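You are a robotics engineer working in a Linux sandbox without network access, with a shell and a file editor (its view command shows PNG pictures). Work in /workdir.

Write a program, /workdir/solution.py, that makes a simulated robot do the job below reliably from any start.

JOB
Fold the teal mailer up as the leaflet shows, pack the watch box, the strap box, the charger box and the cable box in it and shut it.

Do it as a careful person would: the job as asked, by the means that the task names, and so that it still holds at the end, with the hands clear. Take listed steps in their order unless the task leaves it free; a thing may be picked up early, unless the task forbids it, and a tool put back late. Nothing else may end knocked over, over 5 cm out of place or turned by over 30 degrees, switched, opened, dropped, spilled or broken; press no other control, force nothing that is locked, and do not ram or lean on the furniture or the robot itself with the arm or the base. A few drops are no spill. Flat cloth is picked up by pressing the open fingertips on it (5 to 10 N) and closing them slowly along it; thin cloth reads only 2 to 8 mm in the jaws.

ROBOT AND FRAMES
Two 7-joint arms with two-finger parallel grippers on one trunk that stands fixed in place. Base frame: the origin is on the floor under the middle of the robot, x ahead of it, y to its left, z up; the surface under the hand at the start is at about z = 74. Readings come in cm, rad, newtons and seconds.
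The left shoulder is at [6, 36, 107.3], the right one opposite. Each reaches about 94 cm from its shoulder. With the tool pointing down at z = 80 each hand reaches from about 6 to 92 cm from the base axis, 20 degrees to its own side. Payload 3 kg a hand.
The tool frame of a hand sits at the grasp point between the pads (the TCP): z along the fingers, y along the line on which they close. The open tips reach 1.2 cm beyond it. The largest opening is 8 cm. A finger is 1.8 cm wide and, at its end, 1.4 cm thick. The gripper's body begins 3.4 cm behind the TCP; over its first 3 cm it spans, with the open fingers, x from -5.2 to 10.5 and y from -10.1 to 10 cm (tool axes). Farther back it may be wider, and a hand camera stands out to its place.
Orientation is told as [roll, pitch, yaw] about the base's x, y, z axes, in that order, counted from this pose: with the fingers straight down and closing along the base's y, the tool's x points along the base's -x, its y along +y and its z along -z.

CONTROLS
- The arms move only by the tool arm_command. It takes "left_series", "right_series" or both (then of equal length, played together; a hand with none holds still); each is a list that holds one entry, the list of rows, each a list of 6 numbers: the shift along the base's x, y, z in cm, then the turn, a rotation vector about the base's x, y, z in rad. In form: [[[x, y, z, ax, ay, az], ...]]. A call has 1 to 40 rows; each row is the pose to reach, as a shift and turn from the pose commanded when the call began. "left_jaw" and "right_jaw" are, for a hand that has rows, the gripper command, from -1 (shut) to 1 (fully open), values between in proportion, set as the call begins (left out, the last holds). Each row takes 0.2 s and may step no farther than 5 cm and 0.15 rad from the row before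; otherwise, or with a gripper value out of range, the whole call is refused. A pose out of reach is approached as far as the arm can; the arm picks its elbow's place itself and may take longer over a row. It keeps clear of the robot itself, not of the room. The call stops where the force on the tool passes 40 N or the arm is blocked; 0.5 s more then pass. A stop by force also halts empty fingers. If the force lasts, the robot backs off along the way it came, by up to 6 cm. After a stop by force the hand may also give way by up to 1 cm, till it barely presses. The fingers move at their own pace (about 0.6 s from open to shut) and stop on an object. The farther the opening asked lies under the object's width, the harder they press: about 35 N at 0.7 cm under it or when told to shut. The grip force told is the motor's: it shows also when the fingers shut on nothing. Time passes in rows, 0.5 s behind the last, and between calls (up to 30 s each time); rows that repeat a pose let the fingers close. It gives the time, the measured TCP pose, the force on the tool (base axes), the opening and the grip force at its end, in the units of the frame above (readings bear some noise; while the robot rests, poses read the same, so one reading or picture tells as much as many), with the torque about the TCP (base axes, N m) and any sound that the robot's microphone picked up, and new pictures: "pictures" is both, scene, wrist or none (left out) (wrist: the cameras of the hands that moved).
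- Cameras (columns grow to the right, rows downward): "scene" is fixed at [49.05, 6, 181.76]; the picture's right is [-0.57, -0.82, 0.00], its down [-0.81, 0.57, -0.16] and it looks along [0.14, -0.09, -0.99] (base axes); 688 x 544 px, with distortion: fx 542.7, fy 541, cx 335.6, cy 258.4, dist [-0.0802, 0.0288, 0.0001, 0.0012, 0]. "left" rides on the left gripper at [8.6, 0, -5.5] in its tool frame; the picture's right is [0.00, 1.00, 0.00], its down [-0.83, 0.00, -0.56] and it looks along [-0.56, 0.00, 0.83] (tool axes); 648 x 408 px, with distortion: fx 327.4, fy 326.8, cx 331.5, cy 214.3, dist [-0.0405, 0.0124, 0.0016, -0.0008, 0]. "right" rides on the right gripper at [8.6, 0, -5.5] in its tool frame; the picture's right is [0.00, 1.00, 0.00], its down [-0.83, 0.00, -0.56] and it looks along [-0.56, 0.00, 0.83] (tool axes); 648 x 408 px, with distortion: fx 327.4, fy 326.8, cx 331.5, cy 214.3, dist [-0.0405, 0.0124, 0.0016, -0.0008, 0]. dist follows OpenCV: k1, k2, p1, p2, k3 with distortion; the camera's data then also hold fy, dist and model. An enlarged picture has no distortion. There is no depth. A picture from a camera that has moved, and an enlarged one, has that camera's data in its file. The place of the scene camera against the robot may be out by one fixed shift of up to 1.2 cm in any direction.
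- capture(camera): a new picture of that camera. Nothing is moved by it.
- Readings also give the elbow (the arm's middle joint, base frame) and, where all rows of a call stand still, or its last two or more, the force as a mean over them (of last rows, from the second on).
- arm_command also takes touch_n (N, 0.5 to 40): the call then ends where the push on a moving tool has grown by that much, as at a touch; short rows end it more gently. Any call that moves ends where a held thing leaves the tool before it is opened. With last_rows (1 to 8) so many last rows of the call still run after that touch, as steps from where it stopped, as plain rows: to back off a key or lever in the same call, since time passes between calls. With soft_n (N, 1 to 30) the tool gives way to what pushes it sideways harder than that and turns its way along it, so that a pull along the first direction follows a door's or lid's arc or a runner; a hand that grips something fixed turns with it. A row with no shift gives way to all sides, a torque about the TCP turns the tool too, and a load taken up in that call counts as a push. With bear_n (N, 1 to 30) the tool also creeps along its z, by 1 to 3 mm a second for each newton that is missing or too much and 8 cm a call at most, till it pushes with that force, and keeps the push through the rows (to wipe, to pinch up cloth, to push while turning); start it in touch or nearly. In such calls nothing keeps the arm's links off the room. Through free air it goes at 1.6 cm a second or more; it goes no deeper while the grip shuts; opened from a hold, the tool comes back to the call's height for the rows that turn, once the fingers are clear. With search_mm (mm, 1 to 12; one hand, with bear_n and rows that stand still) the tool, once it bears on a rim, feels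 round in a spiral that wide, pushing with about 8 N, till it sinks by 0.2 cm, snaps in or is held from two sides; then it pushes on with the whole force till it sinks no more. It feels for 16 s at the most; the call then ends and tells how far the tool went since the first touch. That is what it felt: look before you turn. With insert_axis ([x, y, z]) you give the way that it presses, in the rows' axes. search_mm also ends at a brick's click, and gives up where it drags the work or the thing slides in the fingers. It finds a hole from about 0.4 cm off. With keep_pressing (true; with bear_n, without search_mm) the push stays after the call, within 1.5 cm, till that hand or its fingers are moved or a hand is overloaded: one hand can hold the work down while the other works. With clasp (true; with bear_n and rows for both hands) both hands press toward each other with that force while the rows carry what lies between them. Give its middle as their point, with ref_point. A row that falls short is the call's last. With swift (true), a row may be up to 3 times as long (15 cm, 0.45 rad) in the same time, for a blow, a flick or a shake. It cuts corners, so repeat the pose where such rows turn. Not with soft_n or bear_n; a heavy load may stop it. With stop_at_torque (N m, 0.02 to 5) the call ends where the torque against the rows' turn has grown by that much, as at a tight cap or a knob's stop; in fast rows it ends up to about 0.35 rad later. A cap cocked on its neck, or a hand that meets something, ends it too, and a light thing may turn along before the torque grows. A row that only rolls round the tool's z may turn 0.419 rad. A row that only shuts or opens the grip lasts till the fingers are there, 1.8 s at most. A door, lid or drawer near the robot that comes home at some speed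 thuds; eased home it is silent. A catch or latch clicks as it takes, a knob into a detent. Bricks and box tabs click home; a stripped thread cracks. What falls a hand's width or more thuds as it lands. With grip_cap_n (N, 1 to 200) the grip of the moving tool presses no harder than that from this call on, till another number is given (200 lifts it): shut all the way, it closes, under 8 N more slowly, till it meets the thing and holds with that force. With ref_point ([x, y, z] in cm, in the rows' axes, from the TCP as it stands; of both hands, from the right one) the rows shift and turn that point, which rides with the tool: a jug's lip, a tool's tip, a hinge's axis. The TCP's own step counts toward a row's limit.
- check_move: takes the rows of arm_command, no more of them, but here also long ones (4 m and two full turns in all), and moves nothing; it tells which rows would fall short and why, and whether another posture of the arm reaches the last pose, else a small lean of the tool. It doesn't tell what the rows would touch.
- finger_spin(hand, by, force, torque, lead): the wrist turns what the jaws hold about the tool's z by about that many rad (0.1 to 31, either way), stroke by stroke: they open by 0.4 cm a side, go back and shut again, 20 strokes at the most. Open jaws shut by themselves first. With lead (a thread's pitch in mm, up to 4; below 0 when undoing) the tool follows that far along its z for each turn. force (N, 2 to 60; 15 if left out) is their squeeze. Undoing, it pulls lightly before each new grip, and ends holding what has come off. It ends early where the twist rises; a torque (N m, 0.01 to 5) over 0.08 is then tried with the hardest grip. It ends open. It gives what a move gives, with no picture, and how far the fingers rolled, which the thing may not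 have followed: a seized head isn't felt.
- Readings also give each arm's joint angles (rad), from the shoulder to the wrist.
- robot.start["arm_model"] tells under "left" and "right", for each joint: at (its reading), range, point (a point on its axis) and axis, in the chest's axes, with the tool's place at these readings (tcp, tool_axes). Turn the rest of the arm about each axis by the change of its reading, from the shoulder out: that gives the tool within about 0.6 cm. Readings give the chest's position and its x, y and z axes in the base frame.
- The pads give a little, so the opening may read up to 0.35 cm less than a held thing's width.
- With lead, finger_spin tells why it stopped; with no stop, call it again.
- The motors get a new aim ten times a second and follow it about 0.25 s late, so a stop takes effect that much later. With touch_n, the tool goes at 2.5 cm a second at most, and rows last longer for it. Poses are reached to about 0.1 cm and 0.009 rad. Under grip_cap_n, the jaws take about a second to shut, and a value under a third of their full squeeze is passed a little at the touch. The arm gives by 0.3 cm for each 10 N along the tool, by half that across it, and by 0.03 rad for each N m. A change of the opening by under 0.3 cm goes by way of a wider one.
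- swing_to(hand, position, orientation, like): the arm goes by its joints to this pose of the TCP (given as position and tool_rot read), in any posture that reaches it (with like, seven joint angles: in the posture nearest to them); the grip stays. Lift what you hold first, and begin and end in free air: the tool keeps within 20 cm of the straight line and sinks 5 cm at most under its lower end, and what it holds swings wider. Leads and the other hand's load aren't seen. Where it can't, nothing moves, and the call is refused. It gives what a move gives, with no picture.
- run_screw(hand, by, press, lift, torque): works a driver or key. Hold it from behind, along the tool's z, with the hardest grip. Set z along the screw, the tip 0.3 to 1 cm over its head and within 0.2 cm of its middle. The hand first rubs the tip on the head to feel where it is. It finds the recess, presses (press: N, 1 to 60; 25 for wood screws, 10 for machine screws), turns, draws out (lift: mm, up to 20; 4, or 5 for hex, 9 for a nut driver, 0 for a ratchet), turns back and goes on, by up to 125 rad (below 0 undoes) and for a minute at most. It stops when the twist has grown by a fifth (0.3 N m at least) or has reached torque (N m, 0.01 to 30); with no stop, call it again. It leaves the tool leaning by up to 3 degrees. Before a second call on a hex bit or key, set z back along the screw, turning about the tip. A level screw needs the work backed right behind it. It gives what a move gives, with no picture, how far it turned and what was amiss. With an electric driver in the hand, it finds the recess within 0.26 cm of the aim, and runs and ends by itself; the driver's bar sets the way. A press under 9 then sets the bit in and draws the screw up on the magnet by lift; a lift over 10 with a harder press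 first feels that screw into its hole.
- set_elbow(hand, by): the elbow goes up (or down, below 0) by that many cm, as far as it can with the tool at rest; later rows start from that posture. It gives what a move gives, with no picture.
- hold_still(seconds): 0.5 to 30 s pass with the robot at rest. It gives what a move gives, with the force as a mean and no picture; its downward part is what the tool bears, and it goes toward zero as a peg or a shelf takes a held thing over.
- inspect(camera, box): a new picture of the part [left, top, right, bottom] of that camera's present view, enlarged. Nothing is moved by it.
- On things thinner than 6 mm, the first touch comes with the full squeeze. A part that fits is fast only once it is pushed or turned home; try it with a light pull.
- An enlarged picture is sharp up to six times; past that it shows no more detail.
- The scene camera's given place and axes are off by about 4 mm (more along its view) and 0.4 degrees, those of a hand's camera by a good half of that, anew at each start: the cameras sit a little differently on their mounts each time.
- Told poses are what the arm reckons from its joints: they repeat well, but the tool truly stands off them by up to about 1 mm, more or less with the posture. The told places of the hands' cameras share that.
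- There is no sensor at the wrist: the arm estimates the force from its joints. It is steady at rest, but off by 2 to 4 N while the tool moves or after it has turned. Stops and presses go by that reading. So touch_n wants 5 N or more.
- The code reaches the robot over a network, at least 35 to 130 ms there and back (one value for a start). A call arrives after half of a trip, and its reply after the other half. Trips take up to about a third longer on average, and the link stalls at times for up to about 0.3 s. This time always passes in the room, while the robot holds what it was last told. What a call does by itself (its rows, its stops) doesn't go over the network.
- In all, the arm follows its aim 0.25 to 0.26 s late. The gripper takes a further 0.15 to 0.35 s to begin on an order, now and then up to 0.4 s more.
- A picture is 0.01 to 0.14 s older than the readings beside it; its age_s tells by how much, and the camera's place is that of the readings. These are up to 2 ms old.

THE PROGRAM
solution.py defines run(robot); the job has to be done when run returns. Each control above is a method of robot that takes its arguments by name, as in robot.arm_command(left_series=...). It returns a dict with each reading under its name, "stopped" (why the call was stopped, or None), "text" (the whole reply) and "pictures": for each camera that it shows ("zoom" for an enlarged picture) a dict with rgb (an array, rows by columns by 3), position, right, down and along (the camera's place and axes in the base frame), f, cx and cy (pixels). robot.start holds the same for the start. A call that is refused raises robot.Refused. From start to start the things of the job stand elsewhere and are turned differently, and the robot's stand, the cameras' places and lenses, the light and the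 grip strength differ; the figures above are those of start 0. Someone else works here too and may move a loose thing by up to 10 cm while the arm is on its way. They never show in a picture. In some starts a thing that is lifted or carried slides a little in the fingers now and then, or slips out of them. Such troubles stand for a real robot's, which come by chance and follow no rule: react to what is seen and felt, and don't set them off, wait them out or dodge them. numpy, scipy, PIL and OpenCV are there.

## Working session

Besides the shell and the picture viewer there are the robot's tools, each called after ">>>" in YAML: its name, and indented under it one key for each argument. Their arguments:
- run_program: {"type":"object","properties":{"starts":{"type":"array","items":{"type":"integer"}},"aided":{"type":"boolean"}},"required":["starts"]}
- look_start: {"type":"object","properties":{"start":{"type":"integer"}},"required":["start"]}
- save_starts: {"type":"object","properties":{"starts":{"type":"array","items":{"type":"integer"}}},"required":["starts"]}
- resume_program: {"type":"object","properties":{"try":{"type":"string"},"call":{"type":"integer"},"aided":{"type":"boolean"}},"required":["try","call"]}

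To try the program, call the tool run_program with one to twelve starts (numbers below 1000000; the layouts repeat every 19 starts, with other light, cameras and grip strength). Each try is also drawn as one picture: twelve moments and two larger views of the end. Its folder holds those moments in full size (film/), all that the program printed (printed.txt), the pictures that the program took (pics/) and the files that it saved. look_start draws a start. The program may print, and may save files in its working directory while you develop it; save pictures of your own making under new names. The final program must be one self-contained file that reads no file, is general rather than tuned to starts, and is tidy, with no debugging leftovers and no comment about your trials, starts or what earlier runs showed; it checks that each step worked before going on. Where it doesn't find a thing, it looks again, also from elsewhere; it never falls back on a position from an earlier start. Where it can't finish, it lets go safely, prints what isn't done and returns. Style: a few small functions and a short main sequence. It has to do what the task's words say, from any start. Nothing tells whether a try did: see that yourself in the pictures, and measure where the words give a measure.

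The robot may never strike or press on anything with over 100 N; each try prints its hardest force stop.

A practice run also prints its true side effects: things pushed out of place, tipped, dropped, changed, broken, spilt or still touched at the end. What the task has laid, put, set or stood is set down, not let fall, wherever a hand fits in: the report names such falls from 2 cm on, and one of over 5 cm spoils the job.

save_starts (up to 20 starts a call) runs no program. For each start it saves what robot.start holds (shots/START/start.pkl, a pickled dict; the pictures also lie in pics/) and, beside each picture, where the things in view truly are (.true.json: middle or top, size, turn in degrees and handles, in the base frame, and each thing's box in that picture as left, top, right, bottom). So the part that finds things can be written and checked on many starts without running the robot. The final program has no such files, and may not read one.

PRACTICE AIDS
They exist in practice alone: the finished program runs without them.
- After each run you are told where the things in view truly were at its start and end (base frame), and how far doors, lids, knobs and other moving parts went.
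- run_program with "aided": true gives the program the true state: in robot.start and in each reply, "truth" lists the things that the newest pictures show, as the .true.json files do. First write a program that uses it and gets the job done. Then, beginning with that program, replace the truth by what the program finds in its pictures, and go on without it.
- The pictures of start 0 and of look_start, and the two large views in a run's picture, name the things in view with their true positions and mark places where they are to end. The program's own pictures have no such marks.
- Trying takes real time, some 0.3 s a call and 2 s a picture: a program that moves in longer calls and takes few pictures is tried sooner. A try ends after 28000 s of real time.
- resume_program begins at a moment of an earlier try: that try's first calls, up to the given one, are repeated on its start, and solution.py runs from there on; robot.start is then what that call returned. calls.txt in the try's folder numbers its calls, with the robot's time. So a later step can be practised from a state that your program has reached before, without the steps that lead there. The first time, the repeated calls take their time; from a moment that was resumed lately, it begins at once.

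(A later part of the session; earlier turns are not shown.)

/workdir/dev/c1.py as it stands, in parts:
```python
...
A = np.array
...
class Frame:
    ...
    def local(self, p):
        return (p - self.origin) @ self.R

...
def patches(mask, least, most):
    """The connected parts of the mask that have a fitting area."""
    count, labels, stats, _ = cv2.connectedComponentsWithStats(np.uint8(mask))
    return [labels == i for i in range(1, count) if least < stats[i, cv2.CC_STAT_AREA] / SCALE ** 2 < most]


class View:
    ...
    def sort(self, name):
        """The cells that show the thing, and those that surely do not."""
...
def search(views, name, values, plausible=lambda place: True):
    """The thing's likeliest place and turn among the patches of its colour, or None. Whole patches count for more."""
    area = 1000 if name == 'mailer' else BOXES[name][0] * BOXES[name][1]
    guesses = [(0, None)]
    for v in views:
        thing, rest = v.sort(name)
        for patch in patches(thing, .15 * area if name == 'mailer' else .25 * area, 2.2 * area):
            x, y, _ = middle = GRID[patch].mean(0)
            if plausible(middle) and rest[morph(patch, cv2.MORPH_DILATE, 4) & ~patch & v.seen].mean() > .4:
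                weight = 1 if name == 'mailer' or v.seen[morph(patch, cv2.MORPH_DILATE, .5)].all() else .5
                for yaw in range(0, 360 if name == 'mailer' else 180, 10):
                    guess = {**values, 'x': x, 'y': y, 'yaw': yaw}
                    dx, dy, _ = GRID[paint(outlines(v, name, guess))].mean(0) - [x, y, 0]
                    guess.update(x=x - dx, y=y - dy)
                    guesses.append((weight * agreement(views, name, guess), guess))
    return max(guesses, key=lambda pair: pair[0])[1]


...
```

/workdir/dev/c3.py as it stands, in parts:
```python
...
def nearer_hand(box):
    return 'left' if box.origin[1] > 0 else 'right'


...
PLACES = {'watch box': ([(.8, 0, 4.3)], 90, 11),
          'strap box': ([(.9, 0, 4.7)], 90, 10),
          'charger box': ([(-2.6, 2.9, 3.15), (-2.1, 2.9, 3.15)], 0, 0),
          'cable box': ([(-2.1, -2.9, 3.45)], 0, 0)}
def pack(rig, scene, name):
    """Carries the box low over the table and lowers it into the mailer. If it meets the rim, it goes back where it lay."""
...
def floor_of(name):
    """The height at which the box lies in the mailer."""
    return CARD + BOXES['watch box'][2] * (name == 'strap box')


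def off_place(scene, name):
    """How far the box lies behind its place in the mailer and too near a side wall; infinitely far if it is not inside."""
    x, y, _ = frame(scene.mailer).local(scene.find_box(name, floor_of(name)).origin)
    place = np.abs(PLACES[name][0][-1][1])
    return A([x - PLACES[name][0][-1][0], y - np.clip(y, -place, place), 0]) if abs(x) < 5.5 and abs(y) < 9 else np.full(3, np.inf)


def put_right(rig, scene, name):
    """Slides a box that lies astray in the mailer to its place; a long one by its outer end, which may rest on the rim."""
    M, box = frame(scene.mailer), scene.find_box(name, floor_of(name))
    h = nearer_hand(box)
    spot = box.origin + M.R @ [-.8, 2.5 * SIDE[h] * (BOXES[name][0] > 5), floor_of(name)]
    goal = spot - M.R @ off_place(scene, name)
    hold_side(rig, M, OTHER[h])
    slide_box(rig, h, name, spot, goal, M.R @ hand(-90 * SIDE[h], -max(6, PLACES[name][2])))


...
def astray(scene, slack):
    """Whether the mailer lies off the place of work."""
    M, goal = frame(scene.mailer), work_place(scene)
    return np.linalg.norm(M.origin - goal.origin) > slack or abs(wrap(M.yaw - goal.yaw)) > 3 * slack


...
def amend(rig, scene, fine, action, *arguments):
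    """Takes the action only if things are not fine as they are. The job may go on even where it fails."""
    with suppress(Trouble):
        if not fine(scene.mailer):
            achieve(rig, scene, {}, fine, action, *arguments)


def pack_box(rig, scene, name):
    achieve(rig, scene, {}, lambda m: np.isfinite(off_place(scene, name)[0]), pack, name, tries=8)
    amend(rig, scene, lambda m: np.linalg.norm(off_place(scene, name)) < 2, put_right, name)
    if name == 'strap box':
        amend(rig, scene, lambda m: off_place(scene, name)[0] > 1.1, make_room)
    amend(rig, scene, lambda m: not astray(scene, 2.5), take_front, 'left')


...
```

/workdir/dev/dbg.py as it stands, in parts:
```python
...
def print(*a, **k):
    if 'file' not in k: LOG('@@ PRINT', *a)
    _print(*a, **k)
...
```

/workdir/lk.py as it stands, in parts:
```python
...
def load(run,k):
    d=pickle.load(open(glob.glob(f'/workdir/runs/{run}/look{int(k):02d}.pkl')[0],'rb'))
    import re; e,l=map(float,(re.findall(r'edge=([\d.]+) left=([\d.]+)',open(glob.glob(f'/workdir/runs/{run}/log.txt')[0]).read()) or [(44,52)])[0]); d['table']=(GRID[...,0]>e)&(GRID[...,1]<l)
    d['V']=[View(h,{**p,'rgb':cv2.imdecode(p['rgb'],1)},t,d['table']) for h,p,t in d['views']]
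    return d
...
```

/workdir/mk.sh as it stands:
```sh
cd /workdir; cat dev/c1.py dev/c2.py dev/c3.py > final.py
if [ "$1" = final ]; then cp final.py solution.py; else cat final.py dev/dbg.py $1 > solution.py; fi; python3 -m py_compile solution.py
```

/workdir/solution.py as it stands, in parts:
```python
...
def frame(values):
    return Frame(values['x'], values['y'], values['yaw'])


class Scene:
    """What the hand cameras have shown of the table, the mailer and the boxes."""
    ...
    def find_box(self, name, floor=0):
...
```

```bash
cd /workdir; cat dev/check.py; python3 dev/check.py 076
```

```text
"""usage: check.py RUNPREFIX -> view/a.png: per try the contents before shutting and the end, from the program's own pictures"""
import sys,glob,json,cv2,numpy as np
def crop(f,half=15,size=200):
    j=json.load(open(f[:-4]+'.json')); im=cv2.imread(f)
    ax=np.array([j['right'],j['down'],j['along']]); P=np.array([59,0,77.])-j['position']; d=ax@P
    u,v=j['cx']+j['f']*d[0]/d[2], j['cy']+j['f']*d[1]/d[2]; r=j['f']*half/d[2]
    M=np.array([[size/(2*r),0,size/2-u*size/(2*r)],[0,size/(2*r),size/2-v*size/(2*r)]])
    return cv2.warpAffine(im,M,(size,size),flags=cv2.INTER_CUBIC)
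tiles=[]
for d in sorted(glob.glob(f'/workdir/runs/{sys.argv[1]}_*')):
    p=sorted(glob.glob(d+'/pics/*.png'))
    t=np.hstack([crop(p[i],h,260) for i,h in ((-6,14),(-5,14),(-4,15))])
    t=(255*(t/255.)**.7).astype(np.uint8)
    cv2.putText(t,d.split('start')[-1],(4,18),0,.6,(0,255,255),2); tiles.append(t)
while len(tiles)%2: tiles.append(tiles[0]*0)
cv2.imwrite('/workdir/view/a.png',np.vstack([np.hstack(tiles[i:i+2]) for i in range(0,len(tiles),2)]))
ends=[]
for d in sorted(glob.glob(f'/workdir/runs/{sys.argv[1]}_*')):
    t=cv2.imread(sorted(glob.glob(d+'/film/*.png'))[-1]); t=cv2.resize(t,(430,340),interpolation=cv2.INTER_AREA)
    cv2.putText(t,d.split('start')[-1],(4,18),0,.6,(0,255,255),2); ends.append(t)
while len(ends)%4: ends.append(ends[0]*0)
cv2.imwrite('/workdir/view/b.png',np.vstack([np.hstack(ends[i:i+4]) for i in range(0,len(ends),4)]))
```

View /workdir/view/a.png

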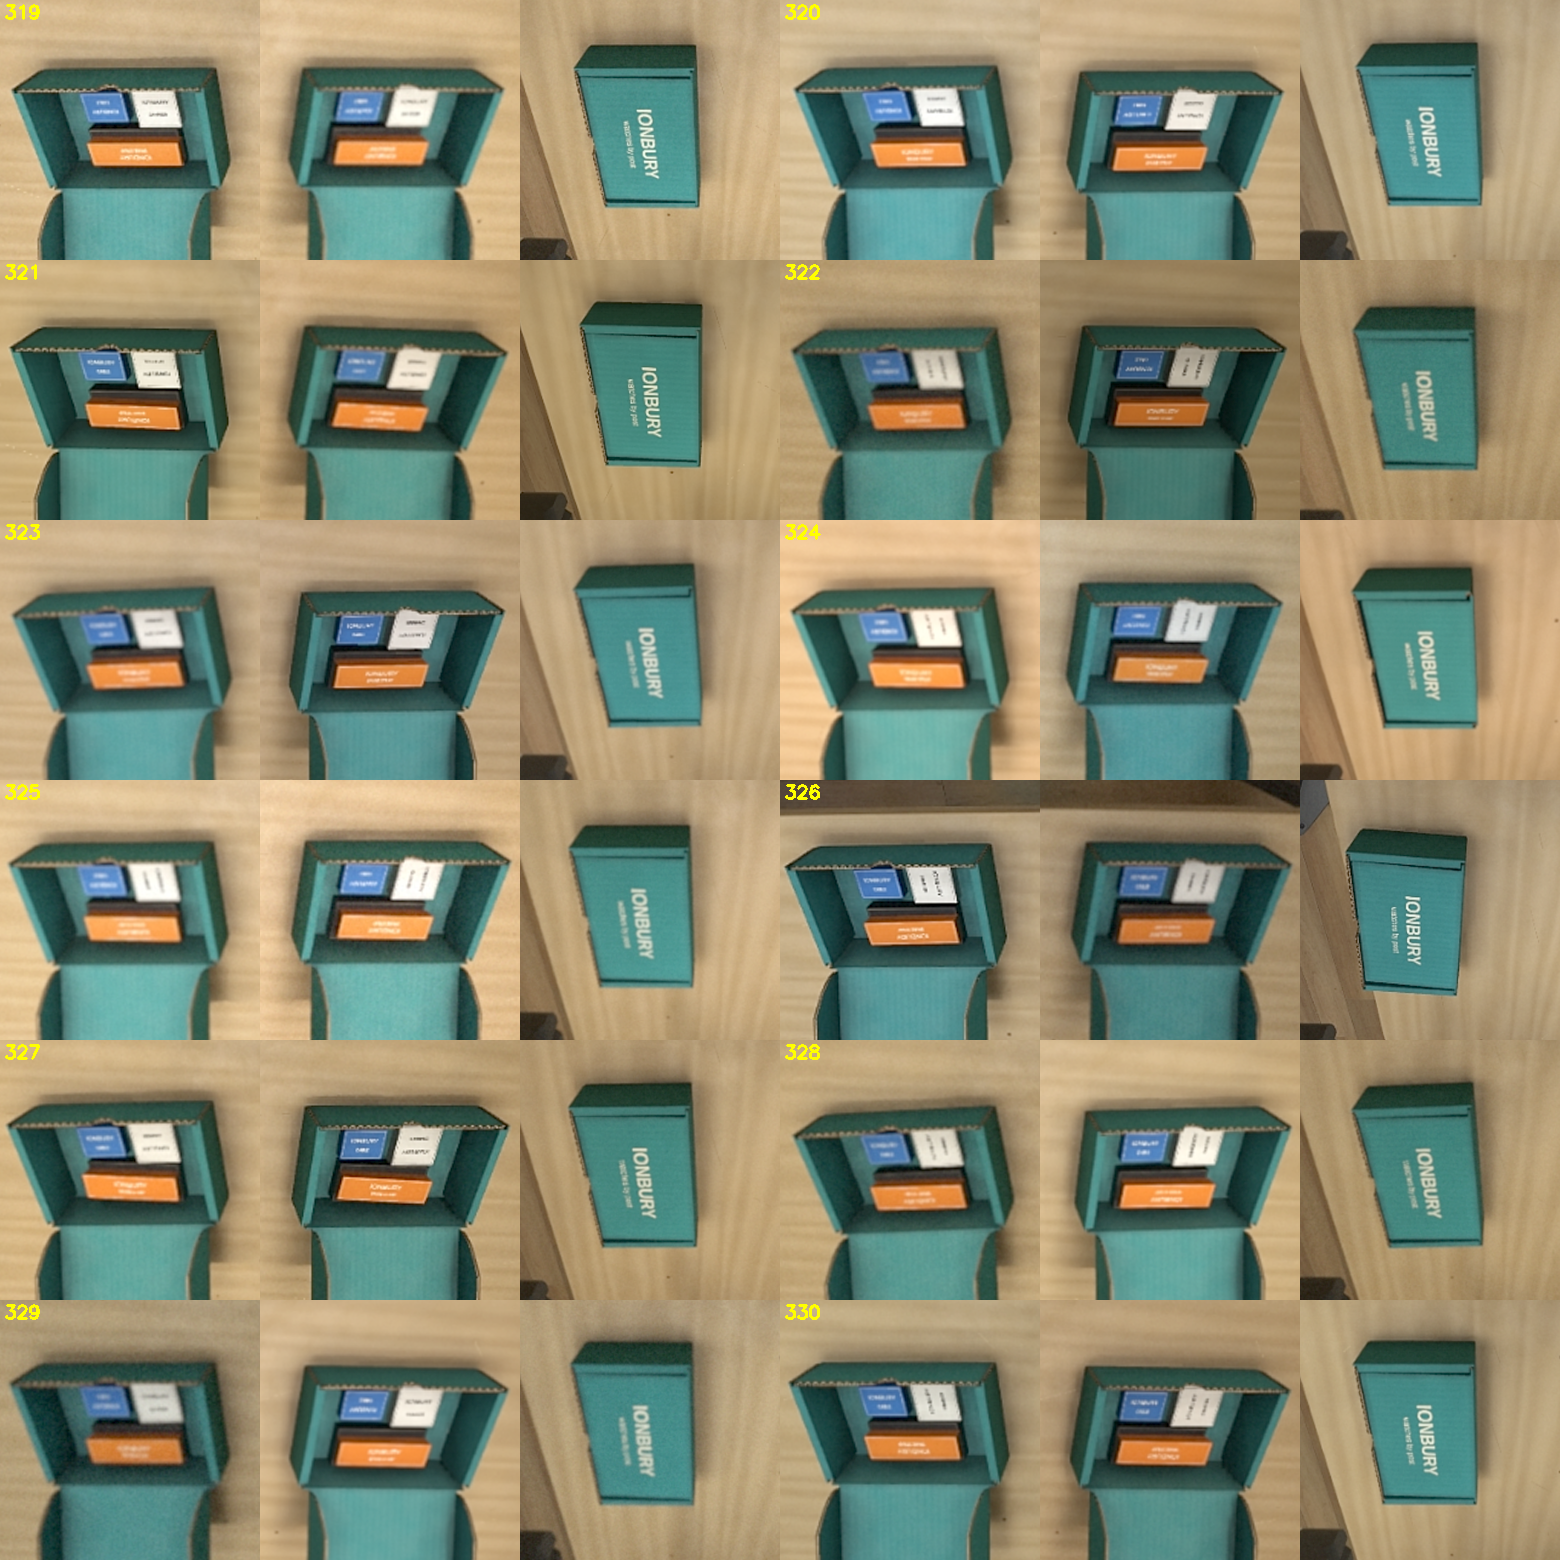

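View /workdir/view/b.png

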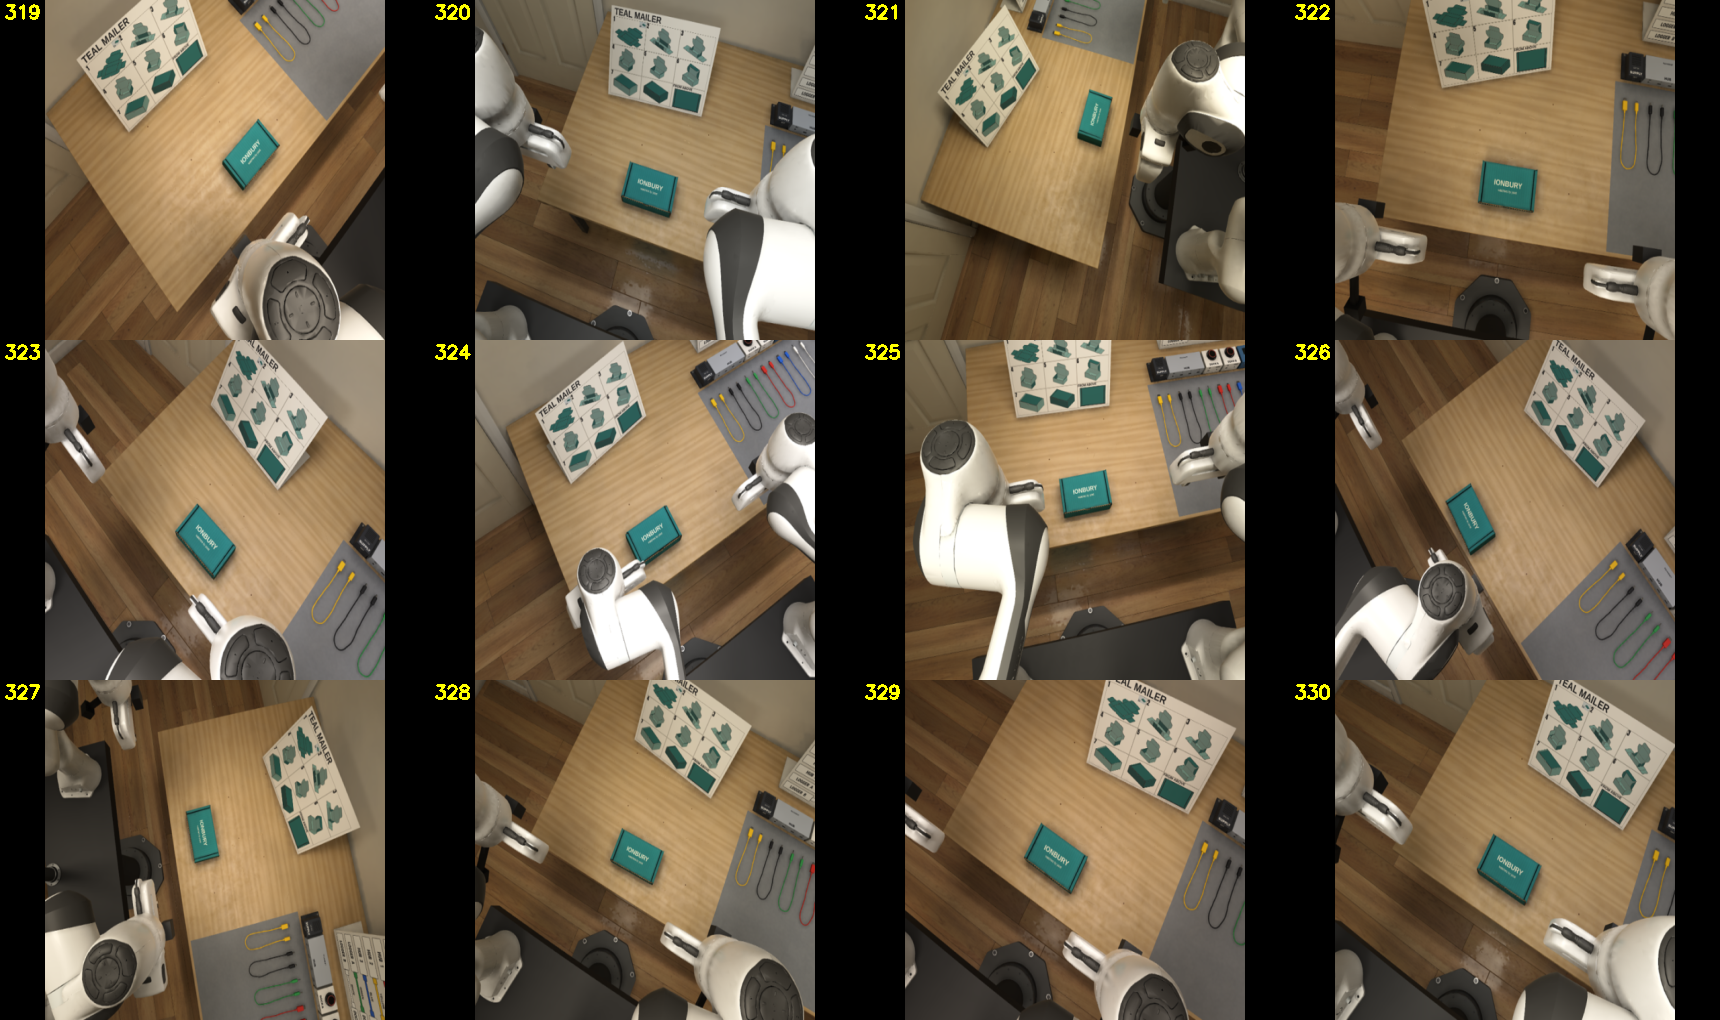

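```bash
cd /workdir; for s in 326 321 320; do echo == $s; tail -32 runs/076_start$s/calls.txt | awk '{printf "%s:%s:%s ", $1,$2,substr($4,1,3)}'; echo; done; grep -v -E 'arm_command$|capture$|hold_still$|swing_to$' runs/076_start319/calls.txt | head; ls runs/076_start326/pics | tail -14 | tr '\n' ' '; cat runs/076_start326/printed.txt | cut -c1-150
```

```text
== 326
367:900.0:arm 368:901.6:arm 369:904.0:arm 370:905.4:arm 371:911.0:arm 372:914.0:arm 373:914.8:arm 374:917.0:arm 375:918.8:arm 376:921.2:arm 377:924.8:arm 378:924.9:cap 379:925.0:cap 380:931.9:arm 381:933.5:arm 382:934.5:arm 383:936.5:arm 384:941.7:arm 385:946.6:arm 386:948.9:arm 387:949.7:arm 388:952.5:arm 389:958.1:hol 390:960.6:arm 391:962.6:arm 392:965.4:arm 393:972.4:arm 394:972.5:cap 395:972.6:cap 396:977.0:arm 397:977.1:cap 398:977.2:cap 
== 321
390:948.5:arm 391:950.0:arm 392:952.2:arm 393:953.6:arm 394:958.3:arm 395:961.3:arm 396:962.1:arm 397:964.0:arm 398:965.8:arm 399:968.2:arm 400:971.7:arm 401:971.8:cap 402:971.9:cap 403:978.7:arm 404:980.3:arm 405:981.2:arm 406:983.2:arm 407:988.4:arm 408:993.1:arm 409:994.7:arm 410:995.9:arm 411:997.4:arm 412:1003.0:hol 413:1005.4:arm 414:1007.3:arm 415:1010.1:arm 416:1017.0:arm 417:1017.1:cap 418:1017.2:cap 419:1021.6:arm 420:1021.6:cap 421:1021.7:cap 
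== 320
334:807.7:arm 335:809.1:arm 336:814.8:arm 337:817.8:arm 338:818.5:arm 339:820.5:arm 340:822.2:arm 341:824.6:arm 342:828.2:arm 343:830.3:swi 344:830.4:cap 345:830.5:cap 346:837.5:arm 347:839.1:arm 348:840.0:arm 349:842.0:arm 350:847.1:arm 351:851.1:arm 352:852.6:arm 353:853.8:arm 354:855.4:arm 355:860.9:hol 356:863.3:arm 357:865.2:arm 358:868.0:arm 359:875.0:arm 360:875.0:cap 361:875.1:cap 362:879.5:arm 363:881.0:swi 364:881.1:cap 365:881.1:cap 
417_right.json 417_right.png 430_left.json 430_left.png 431_right.json 431_right.png 447_left.json 447_left.png 448_right.json 448_right.png 450_left.json 450_left.png 451_right.json 451_right.png park: a move was stopped (stopped in row 3 (left hand): the force on the tool changed by as much as was asked; the commanded pose now lies on the row'
```

View /workdir/runs/076_start326/film.png

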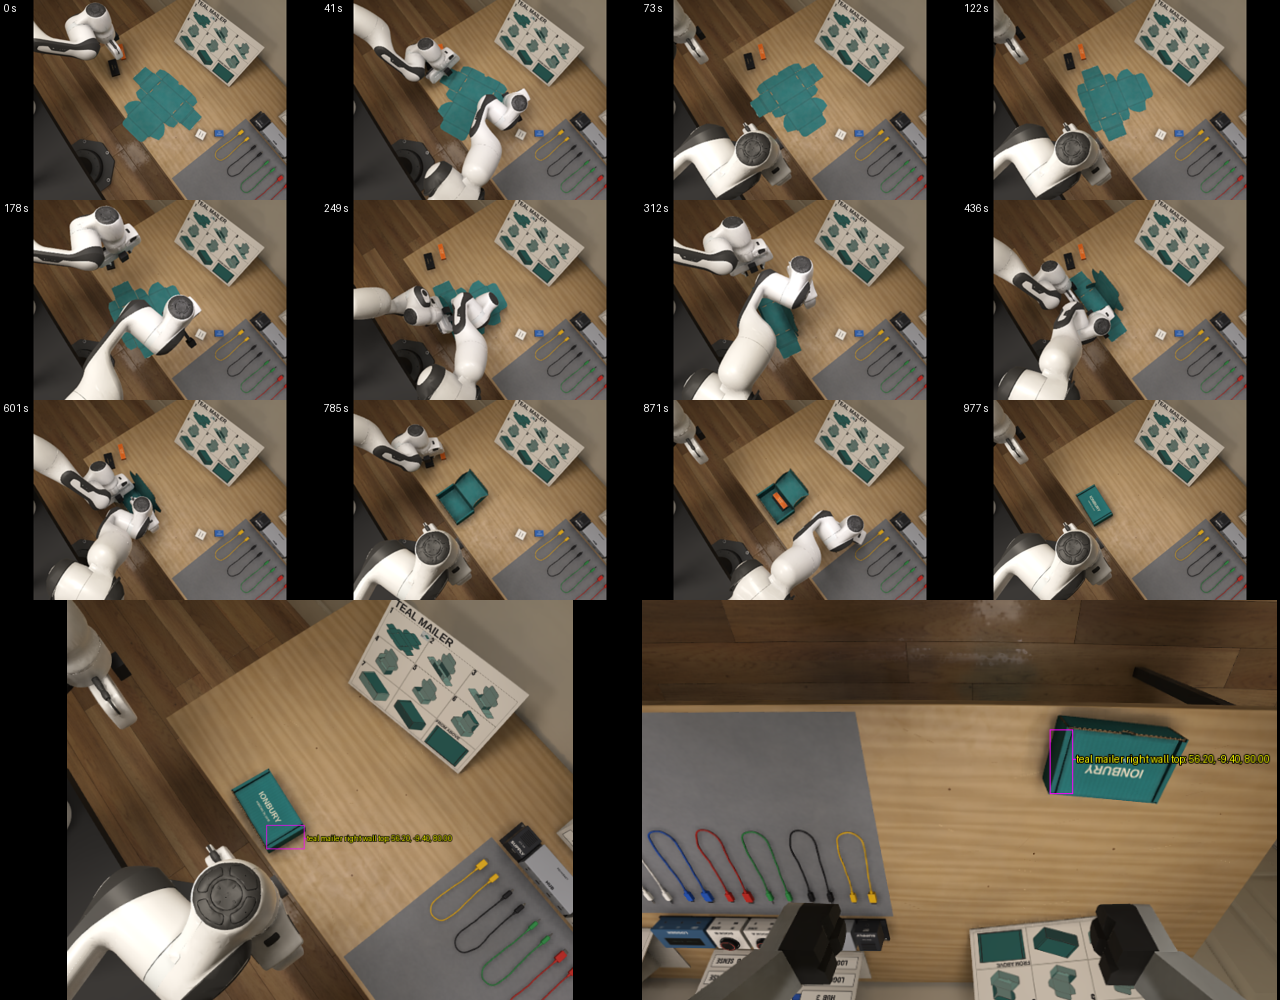

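```bash
cd /workdir && python3 - <<'EOF'
def sub(f,a,b,n=1):
    s=open(f).read(); assert s.count(a)==n,(f,a,s.count(a)); open(f,'w').write(s.replace(a,b))
f='dev/c3.py'
sub(f,'''    """How far the box lies behind its place in the mailer and too near a side wall; infinitely far if it is not inside."""
    x, y, _ = frame(scene.mailer).local(scene.find_box(name, floor_of(name)).origin)
    place = np.abs(PLACES[name][0][-1][1])
    return A([x - PLACES[name][0][-1][0], y - np.clip(y, -place, place), 0]) if abs(x) < 5.5 and abs(y) < 9 else np.full(3, np.inf)
''','''    """The box's offset from its place in the mailer, where the two small ones may change sides."""
    x, y, _ = frame(scene.mailer).local(scene.find_box(name, floor_of(name)).origin)
    place_x, place_y, _ = PLACES[name][0][-1]
    return A([x - place_x, y - np.clip(y, -abs(place_y), abs(place_y)), 0])


def inside(scene, name):
    x, y, _ = frame(scene.mailer).local(scene.find_box(name, floor_of(name)).origin)
    return abs(x) < 5.5 and abs(y) < 9
''')
sub(f,'''    M, box = frame(scene.mailer), scene.find_box(name, floor_of(name))
    h = nearer_hand(box)
    spot =''','''    if not inside(scene, name):
        return pack(rig, scene, name)
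    M, box = frame(scene.mailer), scene.find_box(name, floor_of(name))
    h = nearer_hand(box)
    spot =''')
sub(f,'lambda m: np.isfinite(off_place(scene, name)[0]), pack','lambda m: inside(scene, name), pack')
sub(f,'''    amend(rig, scene, lambda m: not astray(scene, 2.5), take_front, 'left')
''','''    amend(rig, scene, lambda m: not astray(scene, 2.5), take_front, 'left')
''')
sub('dev/c1.py',"        thing, rest = v.sort(name)\n        for patch in patches(","        thing, rest = v.sort(name)\n        for patch in patches(")
EOF
sh mk.sh final; sed -n '/^def floor_of/,/^# ----.*sliding/p;/^def attempt/,$p' solution.py; diff dev/good_076.py solution.py | grep -c '^[<>]'; grep -n 'inside' solution.py
```

```text
def floor_of(name):
    """The height at which the box lies in the mailer."""
    return CARD + BOXES['watch box'][2] * (name == 'strap box')


def off_place(scene, name):
    """The box's offset from its place in the mailer, where the two small ones may change sides."""
    x, y, _ = frame(scene.mailer).local(scene.find_box(name, floor_of(name)).origin)
    place_x, place_y, _ = PLACES[name][0][-1]
    return A([x - place_x, y - np.clip(y, -abs(place_y), abs(place_y)), 0])


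def inside(scene, name):
    x, y, _ = frame(scene.mailer).local(scene.find_box(name, floor_of(name)).origin)
    return abs(x) < 5.5 and abs(y) < 9


def put_right(rig, scene, name):
    """Slides a box that lies astray in the mailer to its place; a long one by its outer end, which may rest on the rim."""
    if not inside(scene, name):
        return pack(rig, scene, name)
    M, box = frame(scene.mailer), scene.find_box(name, floor_of(name))
    h = nearer_hand(box)
    spot = box.origin + M.R @ [-.8, 2.5 * SIDE[h] * (BOXES[name][0] > 5), floor_of(name)]
    goal = spot - M.R @ off_place(scene, name)
    hold_side(rig, M, OTHER[h])
    slide_box(rig, h, name, spot, goal, M.R @ hand(-90 * SIDE[h], -max(6, PLACES[name][2])))


def make_room(rig, scene):
    """Pushes the watch box, with the strap box on it, to the back wall."""
    path = [frame(scene.mailer).pose([x, 0, z], hand()) for x, z in ((-3.6, 9), (-3.6, 2.9), (.4, 2.9), (-1, 2.9), (-1, 9))]
    rig.travel({'right': path[0]}, top=14, jaw=0)
    rig.move('right', path[1:], step=1, touch_n=10)


# ---------------------------------------------------------------- sliding the flat blank
def attempt(rig, action, *arguments):
    """Tries the action and frees the hands, whether it worked or not."""
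    try:
        action(*arguments)
    except Trouble as trouble:
        print(f'{action.__name__}: {trouble}')
    rig.let_go()


def achieve(rig, scene, folds, done, action, *arguments, tries=4):
    """Repeats the action until a fresh look, which expects the folds at these angles, finds it done."""
    for _ in range(tries):
        attempt(rig, action, rig, scene, *arguments)
        scene.find_mailer(folds, sides=bool(folds))
        if done(scene.mailer):
            return
    raise Trouble(f'{" ".join([action.__name__, *arguments])} did not work')


def fold_mailer(rig, scene):
    scene.find_table()
    scene.find_mailer()
    bring_to_edge(rig, scene)
    scene.find_mailer(sides=True)
    achieve(rig, scene, {'tilt': 12, 'back': 1}, lambda m: m['tilt'] + m['back'] > 8, crease_back)
    achieve(rig, scene, {'front': 81, 'tilt': 12, 'back': 1}, lambda m: m['front'] > 68, fold_front)
    achieve(rig, scene, {'back': 82, 'tilt': 0, 'lid': 0, 'front': 81}, lambda m: m['back'] > 68, fold_back)
    for h in ('right', 'left'):
        ears = {h + ' front ear': 85, h + ' back ear': 75}
        achieve(rig, scene, {**ears, 'front': 85, 'back': 80}, lambda m: min(m[ear] for ear in ears) > 55, fold_ears, h)
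    for h in ('left', 'right'):
        scene.mailer.update({h + ' front ear': 90, h + ' back ear': 90})
        side = {h + ' wall': 90, h + ' rim': 85, h + ' lining': 95, 'front': 88, 'back': 86}
        achieve(rig, scene, side, lambda m: m[h + ' wall'] > 80, fold_side, h)
    for h in ('right', 'left'):
        achieve(rig, scene, {h + ' wing': 96, 'lid': 0}, lambda m: m[h + ' wing'] > 80, fold_wing, h)
    achieve(rig, scene, {'lid': -55, 'flap': 59}, lambda m: m['lid'] < -45, open_lid)


def amend(rig, scene, fine, action, *arguments):
    """Takes the action only if things are not fine as they are. The job may go on even where it fails."""
    with suppress(Trouble):
        if not fine(scene.mailer):
            achieve(rig, scene, {}, fine, action, *arguments)


def pack_box(rig, scene, name):
    achieve(rig, scene, {}, lambda m: inside(scene, name), pack, name, tries=8)
    amend(rig, scene, lambda m: np.linalg.norm(off_place(scene, name)) < 2, put_right, name)
    if name == 'strap box':
        amend(rig, scene, lambda m: off_place(scene, name)[0] > 1.1, make_room)
    amend(rig, scene, lambda m: not astray(scene, 2.5), take_front, 'left')


def run(robot):
    rig = Rig(robot)
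    scene = Scene(rig)
    left_to_do = ['folding the mailer', *(f'packing the {name}' for name in PLACES), 'shutting the mailer']
    try:
        fold_mailer(rig, scene)
        for name in PLACES:
            left_to_do.pop(0)
            pack_box(rig, scene, name)
        left_to_do.pop(0)
        achieve(rig, scene, {'lid': 90, 'flap': 90, 'back': 90, 'front': 90}, lambda m: m['lid'] > 82, shut_lid)
    except Trouble as trouble:
        print(f'Stopped, as {trouble}. Not done: {", ".join(left_to_do)}.')
15
161:    """How far each cell lies inside the mask."""
268:            inside = depth_in(morph(paint(faces), cv2.MORPH_CLOSE, .8 if name == 'mailer' else 0))
269:            rims.append(sample(inside + ~v.seen, np.vstack(faces), 1) < .2)
328:    """The arguments of hand() that give R, with the yaw inside the wrist's range."""
695:def inside(scene, name):
702:    if not inside(scene, name):
1188:    achieve(rig, scene, {}, lambda m: inside(scene, name), pack, name, tries=8)
```

```bash
cd /workdir && sed -i 's/\binside(scene, name)/is_packed(scene, name)/' dev/c3.py && sh mk.sh final && grep -n 'is_packed' solution.py && python3 - <<'EOF'
import sys; sys.path.insert(0,'/workdir')
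from lk import *
L=load('071_start313',9); S=Scene(None); S.edge,S.left_end=43.7,46.8; S.views=L['V']; S.mailer=L['mailer']
for n in ('strap box','charger box','cable box'): print(n,is_packed(S,n),off_place(S,n).round(1))
EOF
cp solution.py dev/good_077.py
```

```text
695:def is_packed(scene, name):
702:    if not is_packed(scene, name):
1188:    achieve(rig, scene, {}, lambda m: is_packed(scene, name), pack, name, tries=8)
strap box True [2.2 0.1 0. ]
charger box True [0.4 0.  0. ]
cable box True [-0.8 -3.2  0. ]
```

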